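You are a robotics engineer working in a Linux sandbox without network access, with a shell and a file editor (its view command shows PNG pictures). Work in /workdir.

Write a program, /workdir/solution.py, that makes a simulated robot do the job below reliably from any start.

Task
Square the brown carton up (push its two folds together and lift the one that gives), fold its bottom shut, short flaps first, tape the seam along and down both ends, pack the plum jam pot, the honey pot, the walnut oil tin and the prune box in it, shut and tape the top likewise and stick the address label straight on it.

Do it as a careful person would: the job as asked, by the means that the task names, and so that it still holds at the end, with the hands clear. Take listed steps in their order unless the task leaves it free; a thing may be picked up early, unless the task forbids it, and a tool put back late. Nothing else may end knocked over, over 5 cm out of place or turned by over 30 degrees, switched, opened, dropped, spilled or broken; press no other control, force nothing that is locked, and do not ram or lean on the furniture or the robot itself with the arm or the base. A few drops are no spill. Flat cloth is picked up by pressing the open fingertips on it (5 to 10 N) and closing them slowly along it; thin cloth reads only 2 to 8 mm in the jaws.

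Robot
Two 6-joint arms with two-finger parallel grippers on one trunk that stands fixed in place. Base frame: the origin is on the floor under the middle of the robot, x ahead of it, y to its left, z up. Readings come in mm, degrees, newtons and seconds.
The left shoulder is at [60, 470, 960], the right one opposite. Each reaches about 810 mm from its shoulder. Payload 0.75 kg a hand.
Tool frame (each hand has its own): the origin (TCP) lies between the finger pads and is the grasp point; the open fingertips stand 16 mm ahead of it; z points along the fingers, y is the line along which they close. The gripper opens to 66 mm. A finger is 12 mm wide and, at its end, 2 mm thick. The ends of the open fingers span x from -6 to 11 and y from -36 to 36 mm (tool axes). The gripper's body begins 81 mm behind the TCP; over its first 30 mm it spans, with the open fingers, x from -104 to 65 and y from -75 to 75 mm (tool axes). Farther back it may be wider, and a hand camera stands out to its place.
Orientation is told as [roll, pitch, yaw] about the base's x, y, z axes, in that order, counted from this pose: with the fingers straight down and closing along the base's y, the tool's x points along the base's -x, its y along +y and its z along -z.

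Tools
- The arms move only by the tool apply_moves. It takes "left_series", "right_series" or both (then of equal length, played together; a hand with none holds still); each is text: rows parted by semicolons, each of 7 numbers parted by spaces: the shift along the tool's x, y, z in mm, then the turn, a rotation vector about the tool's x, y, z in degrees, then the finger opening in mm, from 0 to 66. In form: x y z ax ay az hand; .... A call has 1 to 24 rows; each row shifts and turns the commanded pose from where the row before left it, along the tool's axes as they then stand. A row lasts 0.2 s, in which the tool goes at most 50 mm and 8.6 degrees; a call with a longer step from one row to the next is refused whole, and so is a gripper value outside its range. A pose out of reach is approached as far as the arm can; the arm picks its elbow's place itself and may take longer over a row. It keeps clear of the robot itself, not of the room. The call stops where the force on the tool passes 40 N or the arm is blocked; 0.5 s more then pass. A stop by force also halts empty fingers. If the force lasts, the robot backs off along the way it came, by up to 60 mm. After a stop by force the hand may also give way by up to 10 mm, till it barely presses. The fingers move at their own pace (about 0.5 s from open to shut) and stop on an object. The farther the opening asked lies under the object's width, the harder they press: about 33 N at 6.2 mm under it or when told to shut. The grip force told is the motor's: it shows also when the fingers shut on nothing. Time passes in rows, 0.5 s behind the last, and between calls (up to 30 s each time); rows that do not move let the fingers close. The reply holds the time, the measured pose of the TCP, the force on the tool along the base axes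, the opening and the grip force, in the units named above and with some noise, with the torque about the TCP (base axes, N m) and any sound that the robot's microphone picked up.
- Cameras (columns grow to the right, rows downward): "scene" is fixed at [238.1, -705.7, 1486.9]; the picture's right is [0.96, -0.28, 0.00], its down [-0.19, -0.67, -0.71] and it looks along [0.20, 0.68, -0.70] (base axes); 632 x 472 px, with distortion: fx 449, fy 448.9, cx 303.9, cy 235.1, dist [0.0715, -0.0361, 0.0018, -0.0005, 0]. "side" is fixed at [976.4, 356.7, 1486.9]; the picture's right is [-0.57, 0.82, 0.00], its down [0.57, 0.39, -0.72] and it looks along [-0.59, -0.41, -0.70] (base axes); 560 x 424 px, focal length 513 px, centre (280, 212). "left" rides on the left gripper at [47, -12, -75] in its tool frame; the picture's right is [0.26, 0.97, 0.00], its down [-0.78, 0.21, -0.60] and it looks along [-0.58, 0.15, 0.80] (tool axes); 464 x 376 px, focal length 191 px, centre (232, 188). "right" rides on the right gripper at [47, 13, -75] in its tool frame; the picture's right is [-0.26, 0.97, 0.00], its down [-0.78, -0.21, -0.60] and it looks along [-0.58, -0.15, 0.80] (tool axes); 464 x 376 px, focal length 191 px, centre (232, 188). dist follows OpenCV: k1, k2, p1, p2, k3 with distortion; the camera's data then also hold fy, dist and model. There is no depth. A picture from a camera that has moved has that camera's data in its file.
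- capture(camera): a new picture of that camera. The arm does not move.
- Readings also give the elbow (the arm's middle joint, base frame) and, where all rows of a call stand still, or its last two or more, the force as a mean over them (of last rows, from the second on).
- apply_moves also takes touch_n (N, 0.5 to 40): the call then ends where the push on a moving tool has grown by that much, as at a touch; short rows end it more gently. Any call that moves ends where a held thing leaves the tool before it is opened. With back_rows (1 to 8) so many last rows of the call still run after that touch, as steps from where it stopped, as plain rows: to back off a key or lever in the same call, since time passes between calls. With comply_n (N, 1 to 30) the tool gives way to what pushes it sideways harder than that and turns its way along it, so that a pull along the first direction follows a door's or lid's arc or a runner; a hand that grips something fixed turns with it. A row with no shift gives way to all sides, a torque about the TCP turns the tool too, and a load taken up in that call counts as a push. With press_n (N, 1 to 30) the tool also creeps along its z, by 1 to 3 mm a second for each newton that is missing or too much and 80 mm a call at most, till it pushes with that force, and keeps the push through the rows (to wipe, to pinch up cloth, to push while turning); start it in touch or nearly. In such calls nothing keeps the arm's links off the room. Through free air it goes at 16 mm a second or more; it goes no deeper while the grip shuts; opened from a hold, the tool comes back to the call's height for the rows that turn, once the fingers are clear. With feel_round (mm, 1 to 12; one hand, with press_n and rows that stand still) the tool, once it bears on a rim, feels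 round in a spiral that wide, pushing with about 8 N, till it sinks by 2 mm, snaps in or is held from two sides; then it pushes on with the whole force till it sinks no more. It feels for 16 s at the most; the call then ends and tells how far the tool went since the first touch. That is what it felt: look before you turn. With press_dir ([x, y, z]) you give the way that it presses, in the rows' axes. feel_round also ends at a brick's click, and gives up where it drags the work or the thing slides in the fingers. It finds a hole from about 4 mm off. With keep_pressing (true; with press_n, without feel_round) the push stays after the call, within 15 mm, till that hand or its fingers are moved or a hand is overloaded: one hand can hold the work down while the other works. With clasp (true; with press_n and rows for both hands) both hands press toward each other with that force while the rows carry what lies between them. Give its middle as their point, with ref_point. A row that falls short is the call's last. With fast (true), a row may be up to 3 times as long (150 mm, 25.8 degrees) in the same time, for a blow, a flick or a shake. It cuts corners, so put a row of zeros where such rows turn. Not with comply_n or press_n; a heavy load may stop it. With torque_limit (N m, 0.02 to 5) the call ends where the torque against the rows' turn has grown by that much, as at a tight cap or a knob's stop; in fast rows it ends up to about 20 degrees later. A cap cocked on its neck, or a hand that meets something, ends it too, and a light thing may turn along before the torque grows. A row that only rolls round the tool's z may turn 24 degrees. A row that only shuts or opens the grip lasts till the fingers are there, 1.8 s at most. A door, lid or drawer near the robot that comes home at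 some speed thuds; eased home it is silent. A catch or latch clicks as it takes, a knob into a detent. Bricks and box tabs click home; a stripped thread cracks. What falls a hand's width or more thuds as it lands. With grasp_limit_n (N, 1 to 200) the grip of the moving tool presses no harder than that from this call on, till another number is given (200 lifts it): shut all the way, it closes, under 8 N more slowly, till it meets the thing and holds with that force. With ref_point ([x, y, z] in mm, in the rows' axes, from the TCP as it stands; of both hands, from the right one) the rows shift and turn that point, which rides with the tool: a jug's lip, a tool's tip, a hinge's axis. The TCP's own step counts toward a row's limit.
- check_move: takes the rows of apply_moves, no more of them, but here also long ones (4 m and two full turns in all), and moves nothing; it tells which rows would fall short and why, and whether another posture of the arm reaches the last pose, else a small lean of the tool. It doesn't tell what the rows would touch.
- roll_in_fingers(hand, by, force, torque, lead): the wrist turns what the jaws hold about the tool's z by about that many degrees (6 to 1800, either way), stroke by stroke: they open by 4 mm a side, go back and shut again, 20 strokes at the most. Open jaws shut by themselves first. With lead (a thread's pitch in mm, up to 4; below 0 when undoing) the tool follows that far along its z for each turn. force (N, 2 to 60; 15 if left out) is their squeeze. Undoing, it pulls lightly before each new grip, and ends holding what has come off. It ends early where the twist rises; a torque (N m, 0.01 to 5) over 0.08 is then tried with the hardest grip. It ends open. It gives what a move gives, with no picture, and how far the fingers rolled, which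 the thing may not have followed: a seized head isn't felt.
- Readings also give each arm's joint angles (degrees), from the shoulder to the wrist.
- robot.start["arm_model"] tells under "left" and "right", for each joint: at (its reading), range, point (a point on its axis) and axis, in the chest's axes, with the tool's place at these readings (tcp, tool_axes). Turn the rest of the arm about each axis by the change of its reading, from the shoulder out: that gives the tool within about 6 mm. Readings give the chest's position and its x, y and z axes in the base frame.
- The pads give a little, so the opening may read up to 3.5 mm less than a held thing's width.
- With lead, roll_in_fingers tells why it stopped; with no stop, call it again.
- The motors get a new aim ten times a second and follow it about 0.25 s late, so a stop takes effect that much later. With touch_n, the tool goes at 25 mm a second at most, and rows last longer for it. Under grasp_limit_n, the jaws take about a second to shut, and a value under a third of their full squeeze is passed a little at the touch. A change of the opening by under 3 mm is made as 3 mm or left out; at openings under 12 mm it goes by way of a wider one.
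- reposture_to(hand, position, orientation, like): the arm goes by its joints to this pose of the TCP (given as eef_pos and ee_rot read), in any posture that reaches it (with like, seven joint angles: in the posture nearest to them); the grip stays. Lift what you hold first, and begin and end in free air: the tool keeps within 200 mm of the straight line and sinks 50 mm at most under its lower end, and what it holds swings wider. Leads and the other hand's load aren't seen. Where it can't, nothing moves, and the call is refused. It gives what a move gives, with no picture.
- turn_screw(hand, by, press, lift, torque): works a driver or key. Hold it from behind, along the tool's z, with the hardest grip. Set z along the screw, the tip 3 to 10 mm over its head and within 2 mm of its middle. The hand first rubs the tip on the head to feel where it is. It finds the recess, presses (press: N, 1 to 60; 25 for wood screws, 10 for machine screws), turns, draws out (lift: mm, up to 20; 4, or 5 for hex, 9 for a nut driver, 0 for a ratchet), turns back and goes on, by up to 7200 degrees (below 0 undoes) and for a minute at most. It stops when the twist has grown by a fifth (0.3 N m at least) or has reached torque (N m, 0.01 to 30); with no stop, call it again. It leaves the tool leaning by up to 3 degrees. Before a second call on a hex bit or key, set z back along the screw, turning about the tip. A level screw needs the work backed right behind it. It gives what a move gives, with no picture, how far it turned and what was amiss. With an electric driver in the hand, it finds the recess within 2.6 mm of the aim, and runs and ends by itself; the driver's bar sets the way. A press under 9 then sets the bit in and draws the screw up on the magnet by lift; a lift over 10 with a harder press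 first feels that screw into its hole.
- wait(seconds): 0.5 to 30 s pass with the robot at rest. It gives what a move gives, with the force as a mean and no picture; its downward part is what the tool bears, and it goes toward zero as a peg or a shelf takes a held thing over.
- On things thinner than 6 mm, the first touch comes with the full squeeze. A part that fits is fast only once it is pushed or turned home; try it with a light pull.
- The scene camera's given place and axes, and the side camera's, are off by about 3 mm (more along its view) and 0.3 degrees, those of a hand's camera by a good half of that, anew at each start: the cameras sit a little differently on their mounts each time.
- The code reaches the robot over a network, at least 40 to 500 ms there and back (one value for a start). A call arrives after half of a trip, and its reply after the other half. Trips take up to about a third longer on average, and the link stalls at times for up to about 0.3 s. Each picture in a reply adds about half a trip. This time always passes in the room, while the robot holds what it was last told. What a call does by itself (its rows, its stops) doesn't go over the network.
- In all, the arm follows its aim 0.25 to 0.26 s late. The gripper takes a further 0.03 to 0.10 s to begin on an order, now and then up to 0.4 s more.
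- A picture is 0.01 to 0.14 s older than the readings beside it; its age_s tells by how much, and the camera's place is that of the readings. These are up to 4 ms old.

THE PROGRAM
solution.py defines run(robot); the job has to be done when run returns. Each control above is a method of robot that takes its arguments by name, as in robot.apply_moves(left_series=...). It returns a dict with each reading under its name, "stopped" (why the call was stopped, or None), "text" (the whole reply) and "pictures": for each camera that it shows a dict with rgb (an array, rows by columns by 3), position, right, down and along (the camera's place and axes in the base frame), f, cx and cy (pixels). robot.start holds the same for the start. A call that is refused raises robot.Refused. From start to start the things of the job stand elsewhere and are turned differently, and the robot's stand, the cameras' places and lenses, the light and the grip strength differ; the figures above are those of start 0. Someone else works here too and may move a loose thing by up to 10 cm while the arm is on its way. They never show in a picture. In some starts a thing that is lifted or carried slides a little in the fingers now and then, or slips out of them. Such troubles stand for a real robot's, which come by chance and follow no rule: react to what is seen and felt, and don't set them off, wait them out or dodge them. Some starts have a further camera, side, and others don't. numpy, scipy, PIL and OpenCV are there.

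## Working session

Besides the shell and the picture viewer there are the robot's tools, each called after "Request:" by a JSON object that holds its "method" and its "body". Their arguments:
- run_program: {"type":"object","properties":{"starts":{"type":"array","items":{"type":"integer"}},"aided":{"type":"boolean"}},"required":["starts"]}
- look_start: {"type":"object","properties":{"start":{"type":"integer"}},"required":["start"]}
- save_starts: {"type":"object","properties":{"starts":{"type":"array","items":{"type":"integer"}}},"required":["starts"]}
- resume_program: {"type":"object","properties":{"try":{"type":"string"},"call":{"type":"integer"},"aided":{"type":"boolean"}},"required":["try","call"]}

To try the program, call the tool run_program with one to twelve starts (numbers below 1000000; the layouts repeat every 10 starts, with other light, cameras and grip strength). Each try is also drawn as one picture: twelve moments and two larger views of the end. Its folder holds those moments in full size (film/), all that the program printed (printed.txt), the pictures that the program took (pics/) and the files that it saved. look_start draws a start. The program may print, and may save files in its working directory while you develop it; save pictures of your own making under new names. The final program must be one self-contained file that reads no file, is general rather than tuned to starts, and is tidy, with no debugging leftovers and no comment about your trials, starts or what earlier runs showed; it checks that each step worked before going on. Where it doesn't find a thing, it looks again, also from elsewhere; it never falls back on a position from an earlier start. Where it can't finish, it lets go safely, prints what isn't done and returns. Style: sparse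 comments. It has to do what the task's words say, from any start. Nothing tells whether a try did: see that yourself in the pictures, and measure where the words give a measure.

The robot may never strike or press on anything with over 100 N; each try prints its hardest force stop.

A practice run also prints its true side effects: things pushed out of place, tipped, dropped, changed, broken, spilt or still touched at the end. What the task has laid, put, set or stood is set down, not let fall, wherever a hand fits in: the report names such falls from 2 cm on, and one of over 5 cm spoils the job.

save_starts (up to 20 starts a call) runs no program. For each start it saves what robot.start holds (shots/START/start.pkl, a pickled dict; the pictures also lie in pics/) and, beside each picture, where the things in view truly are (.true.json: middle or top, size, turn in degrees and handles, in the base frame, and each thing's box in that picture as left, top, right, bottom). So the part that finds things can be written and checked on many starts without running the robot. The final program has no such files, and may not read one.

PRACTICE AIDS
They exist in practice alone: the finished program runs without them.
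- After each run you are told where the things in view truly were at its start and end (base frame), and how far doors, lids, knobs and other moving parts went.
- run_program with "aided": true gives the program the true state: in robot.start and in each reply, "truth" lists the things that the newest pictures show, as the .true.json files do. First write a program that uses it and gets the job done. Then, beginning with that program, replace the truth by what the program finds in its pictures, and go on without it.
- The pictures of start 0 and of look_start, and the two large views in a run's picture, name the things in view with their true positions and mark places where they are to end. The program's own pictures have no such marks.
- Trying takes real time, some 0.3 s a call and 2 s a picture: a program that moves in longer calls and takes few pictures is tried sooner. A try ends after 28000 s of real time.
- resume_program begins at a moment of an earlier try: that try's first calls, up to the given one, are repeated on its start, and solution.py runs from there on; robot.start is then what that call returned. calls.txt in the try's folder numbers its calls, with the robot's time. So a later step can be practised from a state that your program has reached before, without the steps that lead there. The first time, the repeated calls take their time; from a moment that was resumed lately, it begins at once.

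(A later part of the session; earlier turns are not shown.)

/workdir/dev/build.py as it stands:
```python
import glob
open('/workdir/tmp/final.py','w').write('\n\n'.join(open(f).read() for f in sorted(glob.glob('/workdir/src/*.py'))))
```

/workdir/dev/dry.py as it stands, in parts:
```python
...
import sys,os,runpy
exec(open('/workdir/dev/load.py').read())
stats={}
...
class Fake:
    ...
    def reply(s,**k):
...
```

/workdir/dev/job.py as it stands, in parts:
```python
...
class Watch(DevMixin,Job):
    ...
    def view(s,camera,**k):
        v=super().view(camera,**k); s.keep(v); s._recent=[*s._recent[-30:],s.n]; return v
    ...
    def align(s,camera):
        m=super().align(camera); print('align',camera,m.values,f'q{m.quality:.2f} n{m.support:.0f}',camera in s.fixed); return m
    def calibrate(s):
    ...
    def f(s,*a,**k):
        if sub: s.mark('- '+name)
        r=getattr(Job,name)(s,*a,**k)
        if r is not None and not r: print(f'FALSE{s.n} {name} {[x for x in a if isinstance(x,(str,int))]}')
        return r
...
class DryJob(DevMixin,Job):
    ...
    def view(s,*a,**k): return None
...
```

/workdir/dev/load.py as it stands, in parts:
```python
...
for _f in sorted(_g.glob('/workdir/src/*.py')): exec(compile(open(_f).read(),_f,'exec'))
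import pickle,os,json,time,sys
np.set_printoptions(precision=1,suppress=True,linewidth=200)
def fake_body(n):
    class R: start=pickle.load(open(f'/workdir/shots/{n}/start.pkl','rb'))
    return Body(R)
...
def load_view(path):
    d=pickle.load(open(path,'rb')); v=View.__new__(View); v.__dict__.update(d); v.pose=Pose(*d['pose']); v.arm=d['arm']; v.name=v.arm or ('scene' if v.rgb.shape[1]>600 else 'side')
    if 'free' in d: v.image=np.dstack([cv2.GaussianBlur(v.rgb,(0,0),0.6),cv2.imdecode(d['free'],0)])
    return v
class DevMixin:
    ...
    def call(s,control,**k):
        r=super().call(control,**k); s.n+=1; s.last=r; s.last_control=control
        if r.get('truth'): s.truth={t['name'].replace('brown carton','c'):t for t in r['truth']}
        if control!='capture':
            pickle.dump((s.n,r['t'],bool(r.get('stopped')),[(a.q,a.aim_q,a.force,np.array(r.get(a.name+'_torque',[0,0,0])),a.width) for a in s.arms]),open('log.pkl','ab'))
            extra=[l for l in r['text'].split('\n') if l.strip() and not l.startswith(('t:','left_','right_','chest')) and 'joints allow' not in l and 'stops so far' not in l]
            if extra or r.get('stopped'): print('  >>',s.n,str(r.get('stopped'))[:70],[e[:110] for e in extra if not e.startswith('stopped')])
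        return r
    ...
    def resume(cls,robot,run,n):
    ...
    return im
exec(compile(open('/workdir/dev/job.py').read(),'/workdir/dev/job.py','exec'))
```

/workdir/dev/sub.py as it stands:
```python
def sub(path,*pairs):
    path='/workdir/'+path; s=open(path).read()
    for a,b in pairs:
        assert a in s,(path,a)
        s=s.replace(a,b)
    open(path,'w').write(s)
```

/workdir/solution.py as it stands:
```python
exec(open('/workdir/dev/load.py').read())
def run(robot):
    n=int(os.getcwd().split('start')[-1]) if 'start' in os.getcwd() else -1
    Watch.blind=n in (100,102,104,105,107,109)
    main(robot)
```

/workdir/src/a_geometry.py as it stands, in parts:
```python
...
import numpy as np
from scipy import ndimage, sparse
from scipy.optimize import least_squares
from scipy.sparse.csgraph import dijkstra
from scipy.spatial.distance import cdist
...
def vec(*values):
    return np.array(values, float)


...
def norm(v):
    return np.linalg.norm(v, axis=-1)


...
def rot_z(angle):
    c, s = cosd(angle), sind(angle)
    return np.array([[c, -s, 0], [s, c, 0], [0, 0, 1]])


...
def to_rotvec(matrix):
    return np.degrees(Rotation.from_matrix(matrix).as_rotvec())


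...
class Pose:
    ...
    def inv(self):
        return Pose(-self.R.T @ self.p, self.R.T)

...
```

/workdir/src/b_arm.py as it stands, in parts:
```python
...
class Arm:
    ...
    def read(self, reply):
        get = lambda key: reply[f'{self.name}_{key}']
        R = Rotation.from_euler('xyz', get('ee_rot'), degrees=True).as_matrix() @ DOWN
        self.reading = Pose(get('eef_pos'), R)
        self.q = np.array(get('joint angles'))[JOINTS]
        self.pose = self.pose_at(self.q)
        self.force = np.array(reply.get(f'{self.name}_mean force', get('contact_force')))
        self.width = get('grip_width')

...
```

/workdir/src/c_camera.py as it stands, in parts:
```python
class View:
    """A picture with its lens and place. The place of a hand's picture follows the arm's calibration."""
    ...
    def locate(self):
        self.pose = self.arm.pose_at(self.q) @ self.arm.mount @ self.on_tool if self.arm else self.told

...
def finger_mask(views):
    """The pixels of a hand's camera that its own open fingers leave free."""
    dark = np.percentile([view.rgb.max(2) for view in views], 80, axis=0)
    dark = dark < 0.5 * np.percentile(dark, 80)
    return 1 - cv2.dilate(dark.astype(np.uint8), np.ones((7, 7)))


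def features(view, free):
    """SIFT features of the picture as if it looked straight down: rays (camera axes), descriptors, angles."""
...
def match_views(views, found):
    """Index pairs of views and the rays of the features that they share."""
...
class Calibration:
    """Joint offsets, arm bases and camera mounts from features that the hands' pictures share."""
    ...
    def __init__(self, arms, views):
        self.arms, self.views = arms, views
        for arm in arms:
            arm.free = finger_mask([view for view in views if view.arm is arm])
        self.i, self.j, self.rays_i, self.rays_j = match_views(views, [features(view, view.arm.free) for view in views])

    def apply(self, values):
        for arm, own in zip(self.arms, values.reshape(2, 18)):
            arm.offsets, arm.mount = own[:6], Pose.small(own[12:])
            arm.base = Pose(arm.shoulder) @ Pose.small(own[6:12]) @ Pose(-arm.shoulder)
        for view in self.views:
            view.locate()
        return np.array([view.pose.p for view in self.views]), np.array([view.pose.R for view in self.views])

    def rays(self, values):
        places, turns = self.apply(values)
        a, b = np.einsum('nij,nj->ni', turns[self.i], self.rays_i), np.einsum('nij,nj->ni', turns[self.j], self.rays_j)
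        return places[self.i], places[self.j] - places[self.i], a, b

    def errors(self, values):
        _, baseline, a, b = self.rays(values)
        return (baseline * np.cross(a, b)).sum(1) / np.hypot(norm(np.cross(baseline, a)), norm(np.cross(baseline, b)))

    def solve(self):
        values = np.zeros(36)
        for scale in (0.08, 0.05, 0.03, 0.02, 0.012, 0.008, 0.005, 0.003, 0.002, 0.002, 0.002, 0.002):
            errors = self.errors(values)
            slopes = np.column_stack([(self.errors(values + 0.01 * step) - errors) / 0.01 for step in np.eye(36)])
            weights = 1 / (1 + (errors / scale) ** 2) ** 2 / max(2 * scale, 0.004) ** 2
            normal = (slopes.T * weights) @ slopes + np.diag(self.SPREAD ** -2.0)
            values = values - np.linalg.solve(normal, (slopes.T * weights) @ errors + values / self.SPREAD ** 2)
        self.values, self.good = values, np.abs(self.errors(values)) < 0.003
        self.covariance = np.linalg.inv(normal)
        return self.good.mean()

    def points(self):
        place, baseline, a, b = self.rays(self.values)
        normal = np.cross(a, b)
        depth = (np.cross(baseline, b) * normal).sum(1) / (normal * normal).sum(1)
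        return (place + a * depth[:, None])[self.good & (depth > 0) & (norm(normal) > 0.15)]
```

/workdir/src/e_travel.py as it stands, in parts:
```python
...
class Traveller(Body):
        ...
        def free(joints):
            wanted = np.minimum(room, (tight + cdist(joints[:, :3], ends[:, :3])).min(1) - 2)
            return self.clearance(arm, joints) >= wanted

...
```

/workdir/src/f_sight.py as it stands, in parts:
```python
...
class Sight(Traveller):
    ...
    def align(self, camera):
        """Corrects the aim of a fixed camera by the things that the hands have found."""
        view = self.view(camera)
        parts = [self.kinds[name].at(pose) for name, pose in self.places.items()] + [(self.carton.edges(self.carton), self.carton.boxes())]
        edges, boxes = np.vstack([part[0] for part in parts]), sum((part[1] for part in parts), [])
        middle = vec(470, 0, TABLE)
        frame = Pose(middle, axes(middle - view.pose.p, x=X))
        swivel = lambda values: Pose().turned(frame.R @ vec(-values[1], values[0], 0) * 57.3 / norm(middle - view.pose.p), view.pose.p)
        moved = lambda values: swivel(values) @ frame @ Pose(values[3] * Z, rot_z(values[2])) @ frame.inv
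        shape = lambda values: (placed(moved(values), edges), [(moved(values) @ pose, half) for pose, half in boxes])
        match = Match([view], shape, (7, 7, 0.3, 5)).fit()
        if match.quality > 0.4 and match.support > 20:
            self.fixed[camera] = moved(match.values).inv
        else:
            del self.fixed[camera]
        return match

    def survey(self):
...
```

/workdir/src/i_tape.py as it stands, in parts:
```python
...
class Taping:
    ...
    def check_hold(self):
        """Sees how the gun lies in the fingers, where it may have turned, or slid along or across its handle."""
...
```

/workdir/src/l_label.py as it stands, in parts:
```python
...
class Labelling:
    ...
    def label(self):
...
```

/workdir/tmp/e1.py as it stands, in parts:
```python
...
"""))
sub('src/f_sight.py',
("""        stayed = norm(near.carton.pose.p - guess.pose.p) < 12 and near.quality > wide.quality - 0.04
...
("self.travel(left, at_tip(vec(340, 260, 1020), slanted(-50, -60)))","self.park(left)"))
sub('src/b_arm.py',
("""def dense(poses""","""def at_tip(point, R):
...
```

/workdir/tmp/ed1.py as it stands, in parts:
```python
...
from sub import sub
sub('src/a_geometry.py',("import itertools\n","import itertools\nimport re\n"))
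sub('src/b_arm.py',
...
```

```bash
cd /workdir && cat src/g_square.py; sed -n '1,39p;76,160p' src/h_shut.py
```

```text
BACK, FRONT = ('back', BOTTOM), ('front', BOTTOM)
CREASE = Pose(-HEIGHT / 2 * Z, axes(Y, x=Z))
OPENING_PLACE = Pose((420, 25, TABLE + 2))
SQUEEZING_PLACE = Pose((420, -30, TABLE), rot_z(43))
STATIONS = {BOTTOM: Pose((378, 40, TABLE), rot_z(45)), TOP: Pose((397, 28, TABLE), rot_z(52))}


class Squaring:
    """Opens the flat carton and leaves it square at the station, bottom up."""

    @property
    def crease(self):
        """Frame of the lying carton's lowest bottom crease: x toward its top, y toward its left fold."""
        return self.carton.wall('front') @ CREASE

    def lying(self, crease, shear, fold):
        carton = self.carton.but(shear=shear, folds={BACK: fold})
        return carton.but(crease @ (carton.wall('front') @ CREASE).inv @ carton.pose)

    def standing(self, place, shear, back, front=0.0, gap=0.0):
        return Carton(place @ Pose(R=rot_x(180)), shear, {BACK: back, FRONT: front}).resting(gap)

    def holds_card(self, arm):
        return 1.2 < arm.width < 5.5

    def take_flap(self, arm, grasp, grip=36):
        """Grips the flap that `grasp` tells for a carton."""
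        for _ in range(3):
            self.come_to(lambda: {arm: (grip, [grasp(self.carton).ahead(-60), grasp(self.carton)])})
            self.lead({arm: [grasp(self.carton).ahead(-back) for back in (52, 40, 18)]}, speed=12)
            self.settle({arm: grasp(self.carton)}, tolerance=3, tries=2)
            self.set_grip(arm, 0)
            if self.holds_card(arm):
                return
            self.let_go(arm)
        raise Failure(f'the {arm.name} hand cannot grip the flap')

    def let_go(self, *arms):
        self.follow({arm: (arm.aim, 40, 0 * Z) for arm in arms}, rest=2)
        self.follow({arm: arm.aim.ahead(-60) for arm in arms}, speed=12)

    def hold_flat(self):
        """Presses a left fingertip on the carton, after sliding it to where there is room to open it."""
        left = self.left
        spot = lambda crease, up: at_tip(crease @ vec(62, -88, 9 + up), axes(heading(-60, -48), x=heading(210)))
        self.come_to(lambda: {left: (0, [spot(self.crease, 70), spot(self.crease, 0), spot(OPENING_PLACE, 0)])})
        start = self.crease
        self.lead({left: [spot(start, 40), spot(start, 12), (spot(start, 2), 0, -3 * Z), (spot(start, 0), 0, -6 * Z)]})
        goal = Pose(OPENING_PLACE.p, start.R)
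        if start.gap(goal)[0] > 15:
            self.lead({left: [spot(each, 0) for each in dense([start, goal], 15)[1:]]}, free=Z, limit=25)
            self.carton = self.lying(goal, self.carton.shear, 0)
        self.press({left: -10 * Z}, rest=1)
        self.look()

    def catch_flap(self, height):
        """Slides the right hand's lower finger under the upper bottom flap, lifts it and grips it."""
        left, right = self.left, self.right
        finger = lambda out, up: self.crease @ Pose.placing(TIP + 34 * Y, vec(-out, -127, up), rot_y(38) @ axes(X, x=-Y))
        under = lambda angle, radius: finger(radius * cosd(angle), 6 + radius * sind(angle))
        self.approach(right, OPEN, [finger(95, 70), finger(88, height), under(36, 42)])
        self.lead({right: [finger(92, 25), finger(90, 10)]}, speed=15)
        self.settle({right: finger(87, height)})
        self.move(right, right.aim + 20 * self.crease.R[:, 0], speed=4, rest=2)
        anchor = Pose((*left.pose.p[:2], left.aim.p[2]), left.aim.R), 0, self.crease.R @ vec(-2.5, 0, -10)
        arc = [under(*each) for each in ((4, 68), (10, 64), (20, 61), (30, 58), (38, 55), (40, 48), (40, 44))]
        self.lead({left: [anchor] * len(arc), right: arc}, free=Z)
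        self.move(right, [(right.aim @ Pose((0, 31 * k, 0)), OPEN * (1 - k)) for k in (0.25, 0.5, 0.75, 1)], speed=4, rest=3)
        return self.holds_card(right)

    def raise_flap(self):
        """Leaves the upper bottom flap standing up, as a handle."""
        left, right = self.left, self.right
        self.hold_flat()
        for height in (2, 0.5, 3.5, 2):
            if self.catch_flap(height):
                break
            self.let_go(right)
            self.look()
        else:
            raise Failure('no finger gets under the flap')
        self.move(left, [(left.aim + 25 * Z, 0, 0 * Z), left.aim + vec(-20, 120, 120)], speed=15)
        self.look(self.carton.but(folds={BACK: -38}))
        along, _, radius = self.carton.flap(*BACK).inv @ (right.pose @ TIP)
        bent = lambda fold, push: (self.lying(OPENING_PLACE, 2, fold).grasp(*BACK, along, radius, -1), 0, -push * Z)
        self.lead({right: [bent(*each) for each in ((-45, 0), (-60, 2), (-75, 4), (-90, 5), (-98, 5), (-75, 2), (-55, 0), (-48, 0))]})
        self.let_go(right)
        self.look(self.lying(OPENING_PLACE, 2, -46))
        self.review(BACK)
        return self.carton.folds[BACK] < -25

    def by_back_flap(self, carton):
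        return carton.grasp(*BACK, -62, 44, -1, -16)

    def by_front_flap(self, carton):
        return carton.grasp(*FRONT, -75, 44, 1, -18)

    def onto_front_flap(self, carton):
        return self.by_front_flap(carton.but(folds={FRONT: min(carton.folds[FRONT], -12)}))

    def open_sleeve(self):
        """The left hand pins the side on the table; the right lifts the free fold and pushes it toward the other."""
        left, right = self.left, self.right
        self.take_flap(right, self.by_back_flap)
        self.lead({right: [self.by_back_flap(self.lying(OPENING_PLACE, 2, -50))] * 2})
        self.look(self.lying(OPENING_PLACE, 2, -50))
        crease = self.crease
        pin = lambda out, left_by, up, slope: crease @ at_tip(vec(-out, left_by - 68, up), axes(heading(-8, -slope), x=-Y))
        self.approach(left, 0, [pin(100, 60, 110, 52), pin(85, 10, 45, 55), pin(50, 0, 2, 45)])
        self.lead({left: [pin(85, 10, 45, 55), pin(62, 0, 20, 47), pin(50, 0, 8, 45), pin(50, 0, 8, 45)]}, speed=12)
        self.move(left, (left.aim - 6 * Z, 0, -7 * Z), rest=1)  # a flatter or harder fingertip digs into the card
        opened = lambda shear: self.by_back_flap(self.lying(crease, shear, -50))
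        self.lead({right: [opened(shear) for shear in (6, 12, 20, 30, 40, 50, 62, 75, 88, 100, 112, 120, 120)]}, limit=25)
        self.move(right, [opened(shear) for shear in (105, 90, 78, 68)], speed=10, rest=1)
        self.move(left, [(pin(50, 0, 10, 45), 0, 0 * Z), pin(50, 0, 22, 45)], rest=1)
        self.lead({left: [pin(62, 0, 33, 47), pin(82, 0, 44, 55), pin(100, 5, 56, 60), pin(102, 80, 66, 60)]}, speed=12)
        self.look(self.lying(crease, 66, -50))
        self.park(left)
        if not (self.holds_card(right) and self.look() and self.carton.shear > 45):
            self.let_go(right)
            self.look_again(*[self.lying(crease, shear, -46) for shear in (2, 20, 40, 66)])
            if self.carton.shear <= 45:
                return False
            self.take_flap(right, self.by_back_flap)
        return True

    def stand_up(self):
        """Lifts the sleeve by its flap and stands it on its top flaps."""
        right, place = self.right, SQUEEZING_PLACE
        start, way = self.carton, []
        for share in np.linspace(0, 1, 13):
            tip, turn = 74 * share, (place.yaw - start.pose.yaw) * np.clip((share - 0.2) / 0.7, 0, 1)
            pose = Pose(start.pose.p + share * (place.p - start.pose.p), rot_z(turn) @ rot_y(tip) @ start.pose.R)
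            way.append(start.but(pose, folds={BACK: -50 + 9 * (cosd(tip) - 1.4 * sind(tip))}).resting(18))
        self.move(right, [self.by_back_flap(carton) for carton in way], speed=15, rest=1)
        for fold in (-42, -32):
            self.settle({right: self.by_back_flap(self.standing(place, start.shear, fold))}, tolerance=3, tries=2)
        stood = self.standing(place, start.shear + 4, -32)
        if not self.look(stood):
            self.look_again(stood)

    def carry(self, cartons, push=0.0, **options):
        """Moves both hands, on the long bottom flaps, through these states of the carton."""
        effort = lambda carton: push * max(0, carton.shear - 70) / 70 * carton.pose.R @ heading(90 - carton.shear)
        self.lead({self.left: [(self.by_front_flap(carton), 0, -effort(carton)) for carton in cartons],
                   self.right: [(self.by_back_flap(carton), 0, effort(carton)) for carton in cartons]}, speed=10, **options)

    def squeeze(self, peak):
        """Pushes the folds on past square, so that the creases spring back to it."""
        sheared = lambda shear: self.standing(SQUEEZING_PLACE, shear, -30, -22, 3)
        self.carry([sheared(shear) for shear in np.arange(peak, self.carton.shear, -10)[::-1]] + [sheared(peak)], 6)
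        self.look(sheared(peak))
        self.carry([sheared(shear) for shear in (125, 110, 98, 90, 90)])

    def make_square(self, peak):
        for arm, grasp, grip in ((self.right, self.by_back_flap, 36), (self.left, self.onto_front_flap, 50)):
            if not self.holds_card(arm):
                self.take_flap(arm, grasp, grip)
        self.squeeze(peak)
        self.carry([self.standing(SQUEEZING_PLACE, 90, fold, fold, 1) for fold in (-45, -60, -75, -75, -55, -40)])
        self.carry([self.standing(place, 90, -38, -38, 4) for place in dense([SQUEEZING_PLACE, STATIONS[BOTTOM]], 30)[1:]]
                   + [self.standing(STATIONS[BOTTOM], 90, -38, -38)] * 2)
        self.let_go(*self.arms)
        square = self.standing(STATIONS[BOTTOM], 88, -38, -38)
        if not self.look(square):
            self.look_again(square, square.but(shear=70))
        return self.carton.shear > 83

    def square_up(self):
        persist(self.raise_flap, 'the flap does not stay up', 2)
        persist(self.open_sleeve, 'the carton does not open')
        self.stand_up()
        require(any(self.make_square(peak) for peak in (142, 150)), 'the carton does not stay square')
class Shutting:
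    """Folding the flaps of the carton's upper end. Places are given along the seam, toward the left arm, and up."""

    @property
    def top(self):
        return Pose(self.carton.pose.p + HEIGHT / 2 * Z, rot_z(self.carton.pose.yaw))

    @property
    def end(self):
        return TOP if self.carton.pose.R[2, 2] > 0 else BOTTOM

    @property
    def short_flaps(self):
        return {self.left: 'left', self.right: 'right'}

    @property
    def long_flaps(self):
        return dict(zip(self.arms, LONG[::-self.end]))

    def fold_of(self, side):
        return self.carton.folds[side, self.end]

    def expect(self, fold, *sides, **others):
        """Looks whether these flaps have come to about this angle. Other flaps are taken to be at the angles given."""
        seen = self.look(self.carton.but(folds={(side, self.end): angle for side, angle in (dict.fromkeys(sides, fold) | others).items()}))
        self.review(*[(side, self.end) for side in sides])
        return seen and all(abs(self.fold_of(side) - fold) < (12 if fold == 90 else 22) for side in sides)

    def beside(self, side, R, inward, up, along=0.0, finger=0.0):
        """Tool pose with the inner fingertip at this place from the middle of a crease."""
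        hinge = self.carton.hinge(side, self.end)
        point = TIP + Y * np.sign(hinge.R[:, 1] @ R[:, 1]) * finger
        return Pose.placing(point, hinge @ vec(along, inward, up), R)

    def folding(self, side, R, angle, radius, along=0.0, grip=OPEN, sense=1, share=1.0):
        """Waypoint at which a fingertip holds a flap at this angle, from outside (sense 1) or from inside."""
        normal = sense * vec(0, cosd(angle), -sind(angle))
        _, inward, up = radius * vec(0, sind(angle), cosd(angle)) - (4 if grip else 7) * normal
        torque = (5.8 if side in SHORT else 9.0) * (12 + 0.33 * abs(angle))
                   for arm in self.arms})
        self.lead({arm: [bent(arm, k) for k in (-3, 15, 35, 60, 85, 100, angle)] for arm in self.arms}, limit=20)
        self.follow({arm: [bent(arm, 90, 0.3), bent(arm, 60, 0), near(arm, 35, 100)] for arm in self.arms}, speed=10)
        return self.expect(61, *SHORT)

    def closing(self, arm, angle, share=1.0):
        """Waypoint of a shut hand that folds its long flap."""
        turn, along = (slanted(-70, -32), 40) if arm is self.left else (slanted(55, -30), -20)
        radius = np.interp(angle, (-30, 20, 48, 88), (54, 60, 60, 50))
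        return self.folding(self.long_flaps[arm], self.top.R @ turn, angle, radius, along, 0, share=share)

    def come_behind(self, arm, *onward):
        """Brings a shut hand to the outside of its long flap, in a posture that suits the poses ahead."""
        side, touch = self.long_flaps[arm], self.closing(arm, 0)[0]
        near = lambda out, up: touch + self.carton.hinge(side, self.end).R @ vec(0, FLAP * sind(min(0, self.fold_of(side))) - out, up)
        self.approach(arm, 0, [near(31, 4), near(7, -9), touch, self.closing(arm, 88)[0], *onward])
        self.lead({arm: near(19, -6)})
        self.settle({arm: near(7, -9)}, tolerance=3, tries=3)

    def arc(self, arm, angles):
        return [self.closing(arm, angle) for angle in angles if angle > min(-1, self.fold_of(self.long_flaps[arm]))]

    def anchoring(self, along, up):
        """Pose in which the right hand's pads, which alone grip card, bear on its half of the top."""
        return self.top @ at_tip(vec(along, -30, up), axes(heading(55, -45), x=heading(145)))

    def holding(self, across, up, grip, push):
        """Waypoint of the right hand over the far end of the seam."""
        return self.top @ at_tip(vec(66, across, up), slanted(40, -36)), grip, -push * Z

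    def fold_first_flap(self):
        """The left hand lies across both short flaps till the right hand's long flap covers them, then it steadies the carton."""
        left, right, side = self.left, self.right, self.long_flaps[self.right]
        bar = lambda up, push, slope=38: (self.top @ at_tip(vec(-58, 48, up), axes(heading(180, -slope), x=-Y)), 0, -push * Z)
        self.come_behind(right, self.anchoring(-20, 4), self.holding(0, 7, OPEN, 0)[0])
        self.approach(left, 0, [bar(95, 0)[0], bar(-9, 0)[0], bar(-9, 0, 64)[0]])
        self.look()
        self.lead({left: [bar(66, 0), bar(46, 0), bar(26, 2), bar(8, 4), bar(-5, 7), bar(-9, 9)]})
        self.lead({right: self.arc(right, (-30, -15, 0))}, limit=25, free=Z)
        self.lead({right: self.arc(right, (12, 24, 36, 48))}, limit=25)
        caught = self.expect(48, side, left=90, right=90)
        if caught:
            pin, arc = bar(-9, 0, 64)[0], self.arc(right, (60, 75, 88)) + [self.closing(right, 90, 1.5)]
            self.lead({left: (pin, 0, -6 * Z)}, free=Z)
            self.lead({left: [(pin, 0, -6 * Z - push * (1, 1, 0)) for _, _, push in arc], right: arc}, limit=25, free=Z)
        self.move(left, [(left.aim + 30 * Z, 0, 0 * Z), bar(95, 0, 55)], speed=12)
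        return caught and self.expect(90, side)

    def fold_second_flap(self):
        left, right = self.left, self.right
        anchor = self.anchoring(-20, 4)
        self.move(right, (anchor, 0, -9 * Z))
        self.come_behind(left)
        arc = self.arc(left, (-30, -15, 0, 12, 24, 36, 48, 60, 75, 88)) + [self.closing(left, 90, 1.5)]
        self.lead({right: [(anchor, 0, -9 * Z - push * (1, 1, 0)) for _, _, push in arc], left: arc}, limit=25, free=Z)
        if self.expect(90, self.long_flaps[left]):
            return True
        self.back_off(left)
        return False

    def hold_seam(self):
        """The right hand takes both long flaps over."""
        left, right = self.left, self.right
        self.move(right, self.closing(right, 88, 0.6))
        self.lead({right: [self.holding(-28, 13, 0, 3), self.holding(-26, 14, OPEN, 3), self.holding(-10, 14, OPEN, 3),
                           self.holding(0, 13, OPEN, 3), self.holding(0, 7, OPEN, 12)]})
        self.press({right: -20 * Z}, rest=1)
        self.move(left, [(left.aim + 30 * Z, 0, 0 * Z), left.aim.ahead(-60) + 50 * Z], speed=15)
        return self.expect(90, *LONG)

    def fold_long_flaps(self):
        if self.fold_first_flap() and (self.fold_second_flap() or self.fold_second_flap()) and self.hold_seam():
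            return True
        for arm in self.arms:
            self.back_off(arm)
        sprung = {(side, self.end): min(self.fold_of(side), 60 if side in SHORT else 48) for side in LONG + SHORT}
        self.look_again(self.carton.but(folds=sprung))
        self.review(*sprung)
        self.centre()
        return False

    def shut(self):
        self.centre()
        persist(self.fold_short_flaps, 'the short flaps do not fold')
        persist(self.fold_long_flaps, 'the long flaps do not fold')
```

```bash
cd /workdir && cat src/j_turn.py src/k_pack.py src/l_label.py src/m_job.py
```

```text
TURNING_PLACES = [Pose((x, y, TABLE), rot_z(turn)) for turn in (66, 64) for x in (415, 424, 433) for y in (-25, -18, -32, -39, -46)]
ROLLING_AXIS = Pose((420, -25, 925), rot_z(85))
CLASP_HEIGHT = 20.0
CLASP_TILT = 36.0  # steep enough for the hands to clear the goods and the robot's platform


class Turning:
    """Moving the carton between both hands' fingertips. Tilted fingers may slip, so in the air they are level."""

    @property
    def footing(self):
        return Pose((*self.carton.pose.p[:2], TABLE), self.top.R)

    def clasping(self, place, roll, tilt, out=0.0, force=12.0):
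        """Waypoints of both hands on the end walls of the carton, rolled by this much from bottom up."""
        frame = place @ Pose(R=rot_x(180 - roll))
        height = CLASP_HEIGHT - 10 * np.sign(tilt) * (1 - cosd(tilt))  # the hand pivots on the finger that touches
        waypoints = {}
        for arm, sign in zip(self.arms, (1, -1)):
            tip = frame @ vec(sign * (113.5 + 10 * sind(abs(tilt)) + out), 0, height)
            pose = at_tip(tip, frame.R @ axes(vec(-sign * cosd(tilt), 0, sind(tilt)), y=-Z))
            waypoints[arm] = arm.within_reach(pose, 572, Z, tip), 16, -sign * force * frame.R[:, 0]
        return waypoints

    def upright(self, end, place, up, tilt, *rest):
        """Such waypoints for the carton on, or this far over, a place on the table."""
        middle = place + (HEIGHT / 2 + (2 if end == TOP else FLAP) + up) * Z
        return self.clasping(middle, 90 + 90 * end, -end * tilt, *rest)

    def together(self, steps):
        return {arm: [step[arm] for step in steps] for arm in self.arms}

    def bear(self, steps, speed=14.0, **options):
        """Moves the clasping hands in one go, aimed ahead by their present lag."""
        lags = {arm: arm.lag for arm in self.arms}
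        self.follow({arm: [(pose + lags[arm], *rest) for pose, *rest in route] for arm, route in self.together(steps).items()},
                    speed=speed, **options)
        for arm in self.arms:
            arm.lag = lags[arm]
        return norm(self.left.pose @ TIP - self.right.pose @ TIP) > 210

    def turning_place(self):
        """Where the nearly level hands keep clear of the goods and the label's feeder."""
        others = [box for name, boxes in self.things.items() if name != 'carton' for box in boxes]
        hands = lambda place: [pose @ hand_points(16) for end in (BOTTOM, TOP) for pose, *_ in self.upright(end, place, -3, 12).values()]
        easy = lambda place: any(self.left.margin(q) > 3 for q in self.left.solutions(self.upright(TOP, place, -3, 14)[self.left][0]))
        return max(TURNING_PLACES, key=lambda place: (easy(place), min(14, distance(np.vstack(hands(place)), others).min())))

    def turning(self, place):
        """Waypoints that drag the carton to this place, that roll it over, and that lower it."""
        return ([self.upright(BOTTOM, place, 1, tilt) for tilt in (CLASP_TILT, 10)],
                [self.clasping(ROLLING_AXIS - ROLLING_AXIS.R @ rot_x(180 - roll) @ (CLASP_HEIGHT * Z), roll, 0) for roll in range(0, 181, 15)],
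                [self.upright(TOP, place, *each) for each in ((60, 6), (25, 13), (8, 14))])

    def come_to_ends(self):
        """Brings the hands to both ends of the carton, in postures that suit the way ahead."""
        way = sum(self.turning(self.turning_place()), []) if self.end == BOTTOM else [self.upright(TOP, STATIONS[TOP], 0, CLASP_TILT)]
        first = lambda: self.upright(self.end, self.footing, 38, CLASP_TILT, 40)
        self.come_to(lambda: {arm: (16, [step[arm][0] for step in (first(), *way)]) for arm in (self.right, self.left)})

    def clasp(self):
        self.come_to_ends()
        here = lambda up, *rest: self.upright(self.end, self.footing, up, CLASP_TILT, *rest)
        self.lead(self.together([here(10, 16, 0)]), speed=15)
        self.settle({arm: pose for arm, (pose, *_) in here(0, 8).items()}, tolerance=2.5)
        self.lead(self.together([here(0, 0, 2), here(0)]))
        return here(-3 * self.end)

    def unclasp(self, place, tilt):
        self.bear([self.upright(self.end, place, -3, tilt, 0, 0), self.upright(self.end, place, 0, tilt, 18, 0)], speed=6)
        self.bear([self.upright(self.end, place, 55, max(tilt, 30), 55, 0)])

    def moved_to(self, place):
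        return self.carton.but(place @ self.footing.inv @ self.carton.pose)

    def is_at(self, place, distance, angle):
        return (np.array(place.gap(self.footing)) < (distance, angle)).all()

    def slide(self, place):
        """Draws the carton along by the right hand's long flap if that stands out, or else between both hands."""
        side = self.long_flaps[self.right]
        if self.fold_of(side) < -20:
            grasp = lambda carton: carton.grasp(side, self.end, -62, 44, -1, -28)
            self.take_flap(self.right, grasp)
            self.lead({self.right: [grasp(self.moved_to(each)) for each in dense([self.footing, place], 25)[1:] + [place]]})
            self.let_go(self.right)
        else:
            self.bear([self.clasp(), self.upright(self.end, place, -3 * self.end, CLASP_TILT)])
            self.unclasp(place, CLASP_TILT)

    def centre(self, place=None):
        """Brings the carton to a place, as a rule its station, unless it is there."""
        place = place or STATIONS[self.end]
        for _ in range(2):
            if not self.is_at(place, 16, 7):
                self.slide(place)
                if not self.look(self.moved_to(place)):
                    self.look_again(self.carton)

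    def roll_over(self):
        """One go at turning the carton from bottom up to top up. Returns whether the hands have kept it."""
        place = self.turning_place()
        drag, rolling, lowering = self.turning(place)
        turned = self.carton.but(place @ Pose((HEIGHT / 2 + 2) * Z), folds={(side, TOP): 0.0 for side in LONG + SHORT})
        held = self.bear([self.clasp(), *drag])
        self.look(self.moved_to(place))
        if not (held and self.is_at(place, 15, 8)):
            self.unclasp(place, 10)
            self.look_again(self.carton)
            return False
        if not (self.bear(rolling[:1]) and self.bear(rolling[1:]) and self.bear(lowering)):
            for arm in self.arms:
                self.back_off(arm)
            self.look_again(self.carton, turned)
            return False
        self.bear([self.upright(TOP, place, -3, 14)], speed=6, rest=1)
        self.assume(turned)
        self.bear([self.upright(TOP, each, -3, CLASP_TILT) for each in (place, STATIONS[TOP])])
        self.unclasp(STATIONS[TOP], CLASP_TILT)
        if not self.look(self.moved_to(STATIONS[TOP])):
            self.look_again(self.carton)
        return True

    def turn_over(self):
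        persist(lambda: self.roll_over() or self.end == TOP, 'the carton slips out of the hands')
# Where each thing goes, along and across the seam, and the turns and leans with which the hand fits in there.
SLOTS = {'plum jam pot': (6, -41, [(85, 18)]), 'honey pot': (6, 41, [(90, -13)]),
         'walnut oil tin': (70, 0, [(180, 14), (0, -13)]), 'prune box': (-63, 0, [(0, 14), (180, -11)])}
ASIDE = Pose((422, -57, TABLE), rot_z(52))


class Packing:
    def raised(self, pose, up):
        """The pose this much higher, leaning toward the left shoulder if the arm would be stretched."""
        pose += up * Z
        return self.left.within_reach(pose, 565 if up > 80 else 575, unit(np.cross(Z, self.left.shoulder - pose.p)), pose.p)

    def over_slot(self, name, hold, up, footing=None):
        return self.raised((footing or self.footing) @ Pose((*SLOTS[name][:2], FLOOR)) @ hold, up)

    def packing_route(self, name, pick, hold):
        return [pick + 70 * Z, pick, self.raised(pick, 190)] + [self.over_slot(name, hold, up, STATIONS[TOP]) for up in (175, 120, 0)]

    def picks(self, name, place):
        """Poses that take the thing with room for the hand and the least tilt, each with its pose in the slot."""
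        left, thing, holds, tilts = self.left, self.kinds[name], {}, {}
        left.grip = min(OPEN, thing.width + (12 if self.carton.contains(place) else 22))
        self.things.pop(name, None)
        possible = [tilt for tilt in (0, 8, -8, 15, -15) if left.grip * cosd(tilt) > thing.width + 5]
        for tilt, (turn, lean) in itertools.product(possible, SLOTS[name][2]):
            hold = Pose(thing.grip_height * Z, axes(vec(-sind(lean), 0, -cosd(lean)), x=X))
            for angle in STATIONS[TOP].yaw + turn + np.arange(-120, 121, 20) if isinstance(thing, Pot) else place.yaw + vec(0, 180):
                pick, stowed = Pose(place.p, rot_z(angle)) @ hold.turned(tilt * X, hold @ (12 * Z)), Pose(R=rot_z(turn)) @ hold
                if left.can_follow(self.packing_route(name, pick, stowed)):
                    holds[pick], tilts[pick] = stowed, abs(tilt)
        picks = self.roomy(left, holds, 16, 120)
        return {pick: holds[pick] for pick in picks if tilts[pick] == tilts[picks[0]]}

    def cramped(self, name, place):
        """Whether the thing lies in or by the carton and leaves the hand no room."""
        near = distance(place.p + 100 * Z, self.things['carton']) < 120
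        return near and self.room(self.left, next(iter(self.picks(name, place))), 120) < 3

    def make_way(self, place):
        self.centre(place)
        self.park(self.right)

    def reach_for(self, name):
        """Brings the hand over the thing. Returns the pose that takes it and the pose in its slot."""
        holds = {}

        def routes(place):
            behind = (place.p - self.footing.p) @ (ASIDE.p - self.footing.p) < 0
            if behind and not self.carton.contains(place) and self.cramped(name, place):
                self.make_way(ASIDE)
            holds.clear()
            holds.update(self.picks(name, place))
            return [self.packing_route(name, *each) for each in holds.items()]

        pick = self.close_in(self.left, name, routes)[1]
        return pick, holds[min(holds, key=lambda each: each.gap(pick)[1])]

    def holds_good(self):
        return len(self.left.load) and self.left.width > 15

    def lift(self, name, pick):
        left, thing = self.left, self.kinds[name]
        self.lead({left: [pick + up * Z for up in (65, 45)]})
        self.settle({left: pick + 30 * Z}, tolerance=2, tries=3)
        self.lead({left: pick + 11 * Z})
        if left.pose.p[2] < pick.p[2] + 18:
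            self.lead({left: pick})
        if left.pose.p[2] < pick.p[2] + 10 and self.set_grip(left, 0) and abs(left.width - thing.width) < 7:
            (frame, half), = thing.bulk
            left.load = pick.inv @ self.places[name] @ frame @ block(*zip(-half, half), step=30)
        for route in (pick + 25 * Z, [pick + 70 * Z, self.raised(pick, 190)]):
            if self.holds_good():
                self.move(left, route, speed=25)

    def lower_in(self, name, hold):
        """Returns whether the thing has come down on the carton's floor."""
        left, over = self.left, lambda up: self.over_slot(name, hold, up)
        if self.holds_good():
            self.move(left, over(175), speed=25)
            self.look()
        for heights, speed in (((120,), 25), ((90, 76, 74), 15), ((45, 20), 10)):
            if self.holds_good():
                self.lead({left: [over(up) for up in heights]}, speed=speed)
        if self.holds_good() and left.pose.p[2] < over(40).p[2]:
            self.settle({left: over(1)}, tolerance=3, tries=3)
        if self.holds_good() and left.pose.p[2] > over(22).p[2]:
            self.move(left, [left.aim + 40 * Z, over(120), over(175)], speed=15)
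            return False
        return self.holds_good()

    def release(self):
        left = self.left
        self.set_grip(left, min(OPEN, left.width + 10))
        left.unload()

    def stow(self, name, place):
        self.things.pop(name, None)
        self.contents += [(self.carton.pose.inv @ place @ frame, half) for frame, half in self.kinds[name].bulk]
        self.look()

    def pack(self, name, home):
        """One go at packing a thing. If it does not go in, it is put down at `home`."""
        left, place = self.left, self.places[name]
        if self.carton.contains(place) and self.cramped(name, place):
            self.stow(name, place)
            return True
        pick, hold = self.reach_for(name)
        self.lift(name, pick)
        with contextlib.suppress(Failure):
            if self.holds_good():
                self.make_way(STATIONS[TOP])
            if self.lower_in(name, hold) or self.lower_in(name, hold):
                self.release()
                self.move(left, [left.aim + 30 * Z] + [self.over_slot(name, hold, up) for up in (100, 150)], speed=15, rest=1)
                self.stow(name, self.footing @ Pose((*SLOTS[name][:2], FLOOR), rot_z(hold.yaw)))
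                return True
        if self.holds_good():
            down = pick + (home.p - self.places[name].p)
            self.travel(left, [down + 120 * Z, down])
            self.lead({left: [down + up * Z for up in (60, 25, 8, 0)]})
        self.release()
        under = Pose(left.pose.p)
        self.move(left, left.aim + max(0, TABLE + 220 - left.aim.p[2]) * Z, speed=15)
        self.note(name, under)
        self.find(name)
        return False

    def pack_all(self):
        self.spread_flaps()
        for name in GOODS:
            self.make_way(STATIONS[TOP])
            home = self.places[name]
            persist(lambda: self.pack(name, home), f'the {name} does not get into the carton', 4)
PINCH = -43.0  # where along the label the fingertips hold it


def held_label(root, values):
    """The outline of a label that droops from the fingers, turned and shifted in them."""
    turn, bend, curl, along, across = values
    flat = THINGS['label'].edges
    flat = placed(Pose(R=rot_z(turn)) @ Pose((along - PINCH, across, 0)), flat[flat[:, 0, 0] > PINCH + 8])
    reach, side, _ = flat[:, 0].T
    edges = np.array([piece @ rot_y(bend + curl * x / 100).T for piece, x in zip(flat, reach)])
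    chord = bend + curl * reach / 200
    edges[:, 0] = np.c_[reach * cosd(chord), side, -reach * sind(chord)]
    return placed(root, edges), []


class Labelling:
    @property
    def label_place(self):
        return self.top @ Pose((0, -32, 1))

    def pinching(self, label, along, up, slope):
        """Pose of the right hand at the near end of a label, fingers over and under it."""
        return label @ at_tip(vec(along, 0, up), axes(heading(0, -slope), y=Z))

    def at_feeder(self, label, along, up):
        """Such a pose, steeper where the hand would meet the robot's platform."""
        return self.pinching(label, along, up, np.interp((label @ (along * X))[0], (334, 350), (45, 30)))

    def dabbing(self, along, up, across=0):
        return self.label_place @ at_tip(vec(along, across, up), slanted(-110, -45))

    def take_label(self):
        right = self.right
        right.grip = 24
        self.find('label')
        route = lambda label: [self.at_feeder(label, *each) for each in ((-72, 60), (-68, 0), (PINCH, 0), (-50, 110))]
        self.close_in(right, 'label', lambda label: [route(label)], wrist=-1)
        label = self.note('label', self.places['label'])
        at = lambda along, up: self.at_feeder(label, along, up)
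        self.lead({right: [at(-70, 40), at(-68, 20), at(-66, 0)]})
        self.settle({right: at(-62, 0)})
        self.lead({right: at(-52, 0)})
        self.settle({right: at(PINCH, 0)}, tolerance=2)
        self.set_grip(right, 0)
        self.move(right, [at(-45, 10), at(-48, 25), at(-50, 50), at(-50, 110)], speed=8)

    def bring_label(self):
        """Holds the label over the carton. Returns how it lies in the fingers, or None if it is not there."""
        right = self.right
        right.load = block((-38, 38), (-40, 0), (16, 110))
        self.travel(right, [self.pinching(self.label_place, *each) for each in ((-40, 110, 10), (-40, 60, 10), (PINCH, 3, 26))], wrist=-1)
        right.unload()
        self.come_to(lambda: {self.left: (30, [self.dabbing(60, 110, 90), self.dabbing(35, 0)])})
        root = right.pose @ Pose(TIP, axes(Y, x=Z))
        match = Match(self.pictures, lambda values: held_label(root, values), (5, 8, 12, 3, 2), 'white')
        turn, _, _, along, across = match.fit(itertools.product((0, -14, 14), (3,), (20, 45))).values
        return Pose(PINCH * X, rot_z(turn)) @ Pose((along - PINCH, across, 0)) if match.quality > 0.45 else None

    def lay_label(self, offset):
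        """The label's far half is laid on the carton and pressed on before the fingers let go of its near end."""
        left, right, dab = self.left, self.right, self.dabbing
        at = lambda *place: self.pinching(self.label_place @ offset.inv, *place)
        self.lead({right: [at(*each) for each in ((-40, 70, 10), (-40, 50, 10), (-41, 35, 12), (-42, 20, 18), (-43, 8, 24), (-43, 5, 25))]}, rest=1)
        self.lead({left: [dab(45, 50, 20), dab(35, 20), (dab(35, 2), 30, -3 * Z)]})
        self.press({left: -8 * Z}, rest=1)
        self.move(right, (right.aim + 5 * Z, 14), rest=2)
        self.move(right, [at(-62, 12, 25), at(-80, 25, 25)], speed=5, rest=1)
        self.move(right, at(-130, 80, 25))
        for along in (10, -15, -45, 50):
            self.move(left, [(left.aim + 20 * Z, 30, 0 * Z), dab(along, 18)])
            self.move(left, (dab(along, 0), 30, -8 * Z), rest=1)
        self.move(left, [(left.aim + 30 * Z, 30, 0 * Z), dab(0, 120, 40)])

    def check_label(self):
        for attempt in range(3):
            picture = self.peer(self.left, self.label_place.p, 220, attempt)
            self.look()
            match = THINGS['label'].refine([picture, *self.pictures], self.label_place + Z, (0, -15, 15), rise=2)
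            if match.good:
                return require(match.pose.gap(self.label_place)[1] < 6, 'the label is stuck on askew')
        raise Failure('the label is not to be seen on the carton')

    def label(self):
        for attempt in range(3):
            self.take_label()
            offset = self.bring_label()
            if offset or not self.spot('label', self.views() + [self.peer(self.right, self.places['label'].p)]):
                break
        self.lay_label(offset or self.bring_label() or Pose())
        self.check_label()
class Job(Squaring, Shutting, Taping, Turning, Packing, Labelling, Sight):
    def steps(self):
        return [('find the things', self.survey), ('square the carton up', self.square_up),
                ('shut the bottom', self.shut), ('tape the bottom', self.tape), ('turn the carton over', self.turn_over),
                ('pack the goods', self.pack_all), ('shut the top', self.shut), ('tape the top', self.tape),
                ('stick the label on', self.label)]

    def set_down(self, arm):
        """Lowers what the hand carries till it bears on something."""
        while len(arm.load) and (arm.pose @ arm.load)[:, 2].min() > TABLE + 3 and arm.pose.p[2] < arm.aim.p[2] + 8:
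            require(self.move(arm, arm.aim - 8 * Z), 'the hand is blocked')

    def clear_hands(self):
        """Lets go of what the fingers still hold or press and takes the hands away."""
        for arm in self.arms:
            with contextlib.suppress(Failure):
                self.set_down(arm)
            with contextlib.suppress(Failure):
                self.move(arm, (arm.aim, max(arm.grip, min(OPEN, arm.width + 14)), 0 * Z), rest=3)
                arm.unload()
                self.back_off(arm)


def run(robot):
    job = Job(robot)
    steps = job.steps()
    for number, (_, step) in enumerate(steps):
        try:
            step()
        except Exception as failure:
            job.clear_hands()
            print(f'Stopped because {failure}. Not done:', '; '.join(name for name, _ in steps[number:]))
            return
    job.clear_hands()
    print('The carton is packed, taped and labelled.')
```

```bash
cd /workdir && python - <<'EOF'
import sys; sys.path.insert(0,'dev')
from sub import sub
sub('src/a_geometry.py',('from scipy import ndimage, sparse\nfrom scipy.optimize import least_squares\n','from scipy import ndimage\n'))
sub('src/c_camera.py',
('''        self.values, self.good = values, np.abs(self.errors(values)) < 0.003
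        self.covariance = np.linalg.inv(normal)
        return self.good.mean()

    def points(self):
        place, baseline, a, b = self.rays(self.values)
        normal = np.cross(a, b)
        depth = (np.cross(baseline, b) * normal).sum(1) / (normal * normal).sum(1)
        return (place + a * depth[:, None])[self.good & (depth > 0) & (norm(normal) > 0.15)]
''','''        return np.mean(np.abs(self.errors(values)) < 0.003)
'''),
('''    def solve(self):
''','''    def solve(self):
        """Calibrates the arms. Returns the share of the features that then agree."""
'''),
('''    def rays(self, values):
        places, turns = self.apply(values)
        a, b = np.einsum('nij,nj->ni', turns[self.i], self.rays_i), np.einsum('nij,nj->ni', turns[self.j], self.rays_j)
        return places[self.i], places[self.j] - places[self.i], a, b

    def errors(self, values):
        _, baseline, a, b = self.rays(values)
''','''    def errors(self, values):
        """By what angles the pairs of rays miss each other."""
        places, turns = self.apply(values)
        a, b = np.einsum('nij,nj->ni', turns[self.i], self.rays_i), np.einsum('nij,nj->ni', turns[self.j], self.rays_j)
        baseline = places[self.j] - places[self.i]
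'''),
('''        for arm in arms:
            arm.free = finger_mask([view for view in views if view.arm is arm])
        self.i, self.j, self.rays_i, self.rays_j = match_views(views, [features(view, view.arm.free) for view in views])
''','''        free = {arm: finger_mask([view for view in views if view.arm is arm]) for arm in arms}
        self.i, self.j, self.rays_i, self.rays_j = match_views(views, [features(view, free[view.arm]) for view in views])
'''))
sub('src/l_label.py',('''    def label(self):
        for attempt in range(3):''','''    def label(self):
        for _ in range(3):'''))
sub('src/f_sight.py',('''            del self.fixed[camera]
        return match
''','''            del self.fixed[camera]
'''))
sub('dev/job.py',("m=super().align(camera); print('align',camera,m.values,f'q{m.quality:.2f} n{m.support:.0f}',camera in s.fixed); return m","super().align(camera); print('align',camera,camera in s.fixed and (s.fixed[camera].inv@vec(470,0,740)-vec(470,0,740)))"))
sub('dev/load.py',('import pickle,os,json,time,sys\n','import pickle,os,json,time,sys\nfrom scipy.optimize import least_squares\n'))
EOF
python dev/build.py; python -m pyflakes tmp/final.py 2>&1 | head; python - <<'EOF'
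import re,ast
s=open('/workdir/tmp/final.py').read(); t=ast.parse(s)
names=[n.name for n in ast.walk(t) if isinstance(n,(ast.FunctionDef,ast.ClassDef))]+[x.id for n in t.body if isinstance(n,ast.Assign) for tt in n.targets for x in ast.walk(tt) if isinstance(x,ast.Name)]
for n in names:
    if len(re.findall(r'\b'+n+r'\b',s))<2 and not n.startswith('__'): print('unused',n)
attrs={n.attr for n in ast.walk(t) if isinstance(n,ast.Attribute) and isinstance(n.ctx,ast.Store)}-{n.attr for n in ast.walk(t) if isinstance(n,ast.Attribute) and isinstance(n.ctx,ast.Load)}
print(attrs); print(max(map(len,s.split('\n'))), s.count('\n'))
import collections
cls={c.name:[f.name for f in c.body if isinstance(f,ast.FunctionDef)] for c in t.body if isinstance(c,ast.ClassDef)}
print([k for k,v in collections.Counter(sum((cls[c] for c in 'Job Squaring Shutting Taping Turning Packing Labelling Sight Traveller Body'.split()),[])).items() if v>1])
EOF
cp tmp/stub.py solution.py; time python dev/dry.py 3 | tail -5; cat dev/dry.py | head -70
```

```text
python3.13: No module named pyflakes
unused run
{'force'}
148 2235
['__init__']
tape_near_end       20    56   66   33   20   44   41   16   47   77 <<
return_gun           6    52   83    6   44   64   64  223    0   77 <<
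drop_grip            2    52   83    6   44   64   64  289    0   77 <<
back_off             1    56  138   40   40   86    8  177   77   77 <<
dry ok 568 calls
# kinematic dry run of solution.py: python dev/dry.py [start] [-v]; prints per job step: min q2, min margin, min |q4|, min arm gap, min furniture clearance
import sys,os,runpy
exec(open('/workdir/dev/load.py').read())
stats={}
LOW={'call','send','play','follow','move','lead','settle','press','set_grip','swing','reposture','travel','approach','reply','apply_moves','reposture_to','wait','<genexpr>','<listcomp>','carry','roll','come_to','bear','f','<lambda>'}
class Fake:
    dry=True
    class Refused(Exception): pass
    def __init__(s,n):
        s.start=pickle.load(open(f'/workdir/shots/{n}/start.pkl','rb')); s.truth=json.load(open(f'/workdir/shots/{n}/pics/000_scene.true.json'))['things']; s.order=[]
    def reply(s,**k):
        b=sys._getframe(2).f_locals['self']; r=dict(stopped=None,text='',t=0,truth=s.truth)
        for a in b.arms:
            P=a.nominal(a.aim_q); r.update({a.name+'_eef_pos':P.p,a.name+'_ee_rot':Rotation.from_matrix(P.R@DOWN).as_euler('xyz',degrees=True),a.name+'_joint angles':np.insert(a.aim_q,2,0),a.name+'_contact_force':[0,0,0],a.name+'_grip_width':s.width(a)})
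        (A,ra),(B,rb)=[a.shell(a.aim_q,a.grip) for a in b.arms]; d=(cdist(A,B)-ra[:,None]-rb).min()
        f=sys._getframe(1)
        while f.f_code.co_name in LOW: f=f.f_back
        key=f.f_code.co_name
        if not s.order or s.order[-1][0]!=key: s.order.append([key,np.full(9,999.),0])
        fur=[min((norm(np.maximum(np.abs(fr.inv@P)-h,0))-rr).min() for fr,h in FURNITURE[1:]) for P,rr in ((A,ra),(B,rb))]
        v=np.r_[[a.aim_q[2]+a.offsets[2] for a in b.arms],[a.margin(a.aim_q) for a in b.arms],[abs(a.aim_q[4]) for a in b.arms],d,fur]
        if os.environ.get('STEP')==key: print('   line',f.f_lineno,' '.join(f'{x:4.0f}' for x in v),b.left.aim@TIP,b.right.aim@TIP,file=sys.stderr)
        s.order[-1][1]=np.minimum(s.order[-1][1],v); s.order[-1][2]+=1
        return r
    held={}
    def width(s,a):
        if a.grip>0: s.held[a.name]=None; return a.grip
        if not s.held.get(a.name):
            f=sys._getframe(1); w=3.0
            while f:
                if f.f_code.co_name=='take_gun' and a.name=='left': w=22
                if f.f_code.co_name=='pack' and a.name=='left': w=f.f_locals['self'].kinds[f.f_locals['name']].width
                if f.f_code.co_name in('hold_flat','come_behind','fold_first_flap','tape_far_end') or f.f_code.co_name=='open_sleeve' and a.name=='left': w=0.1
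                f=f.f_back
            s.held[a.name]=w
        return s.held[a.name]
    def apply_moves(s,**k):
        for key,v in k.items():
            if key.endswith('series'):
                for row in v.split(';'):
                    x=np.array(row.split(),float); assert norm(x[:3])<=50 and norm(x[3:6])<=8.6,(key,x)
        return s.reply()
    def wait(s,**k): return s.reply()
    def reposture_to(s,**k):
        b=sys._getframe(1).f_locals['self']; a=[a for a in b.arms if a.name==k['hand']][0]; a.aim_q=np.delete(k['like'],2); return s.reply()
    def capture(s,camera): return dict(pictures={camera:s.start['pictures'].get(camera,s.start['pictures']['scene'])},truth=s.truth)
os.makedirs('/workdir/tmp/dry',exist_ok=True); os.chdir('/workdir/tmp/dry')
import io,contextlib
F=Fake(int(sys.argv[1]) if len(sys.argv)>1 else 3)
try:
    with contextlib.redirect_stdout(io.StringIO() if '-v' not in sys.argv else sys.stdout) as o:
        runpy.run_path(os.environ.get('SOL','/workdir/solution.py'))['run'](F)
finally:
    print('step               calls  q2 L,R  margin   |q4|   gap  furniture')
    for k,v,n in F.order:
        bad=min(v[:2])<48 or min(v[2:4])<7 or min(v[4:6])<8 or v[6]<22 or min(v[7:])<5
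        if bad or '-a' in sys.argv: print(f'{k:18s} {n:3d} ',' '.join(f'{x:4.0f}' for x in v),'<<' if bad else '')
print('dry ok',sum(o[2] for o in F.order),'calls')
real	0m14.525s
user	0m14.538s
sys	0m0.149s
```

```bash
cd /workdir && python - <<'EOF'
import sys; sys.path.insert(0,'dev')
from sub import sub
sub('src/b_arm.py',("        self.force = np.array(reply.get(f'{self.name}_mean force', get('contact_force')))\n",""))
sub('dev/load.py',("        if control!='capture':\n            pickle","        if control!='capture':\n            for a in s.arms: a.force=np.array(r.get(a.name+'_mean force',r[a.name+'_contact_force']))\n            pickle"))
EOF
cat > tmp/smoke.py <<'EOF'
exec(open('/workdir/dev/load.py').read())
st=sorted(int(f.split('_')[-1][:-4]) for f in _g.glob('runs/091_start100/state_*.pkl'))
s=Watch.resume(None,'091_start100',330)
f='runs/091_start100/v0334.pkl'; d=pickle.load(open(f,'rb')); s.left.pose=Pose(*d['tools'][0][:2]); s.left.width=21.7
s.view=lambda c,whole=False: load_view('runs/091_start100/v0334.pkl' if c=='left' else 'runs/091_start100/v0335.pkl')
t=time.time(); Job.check_hold(s); print(s.hold.p,to_rotvec(s.hold.R@rot_z(180)),time.time()-t)
# calibration
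b=fake_body(0); vs=[]
for p in sorted(_g.glob('runs/091_start100/v*.pkl'))[:20]:
    d=pickle.load(open(p,'rb')); v=View.__new__(View); v.rgb,v.lens,v.dist=d['rgb'],d['lens'],d['dist']; v.arm={'left':b.left,'right':b.right}[d['arm']]; v.q=d['q']; v.on_tool=Pose(*d['on_tool']); v.locate(); vs.append(v)
print(Calibration(b.arms,vs).solve(),b.left.offsets,s.left.offsets)
EOF
python tmp/smoke.py && python dev/build.py && cp tmp/final.py solution.py && python -m py_compile solution.py && rm -rf old/src_092 && cp -r src old/src_092
```

```text
[192.   32.7   3. ] [  0.  -43.5  -0. ] 0.4302332401275635
0.5565921924871102 [ 0.5  0.3  0.2 -2.  -1.   0.3] [ 0.5  0.3  0.2 -2.  -1.   0.3]
```

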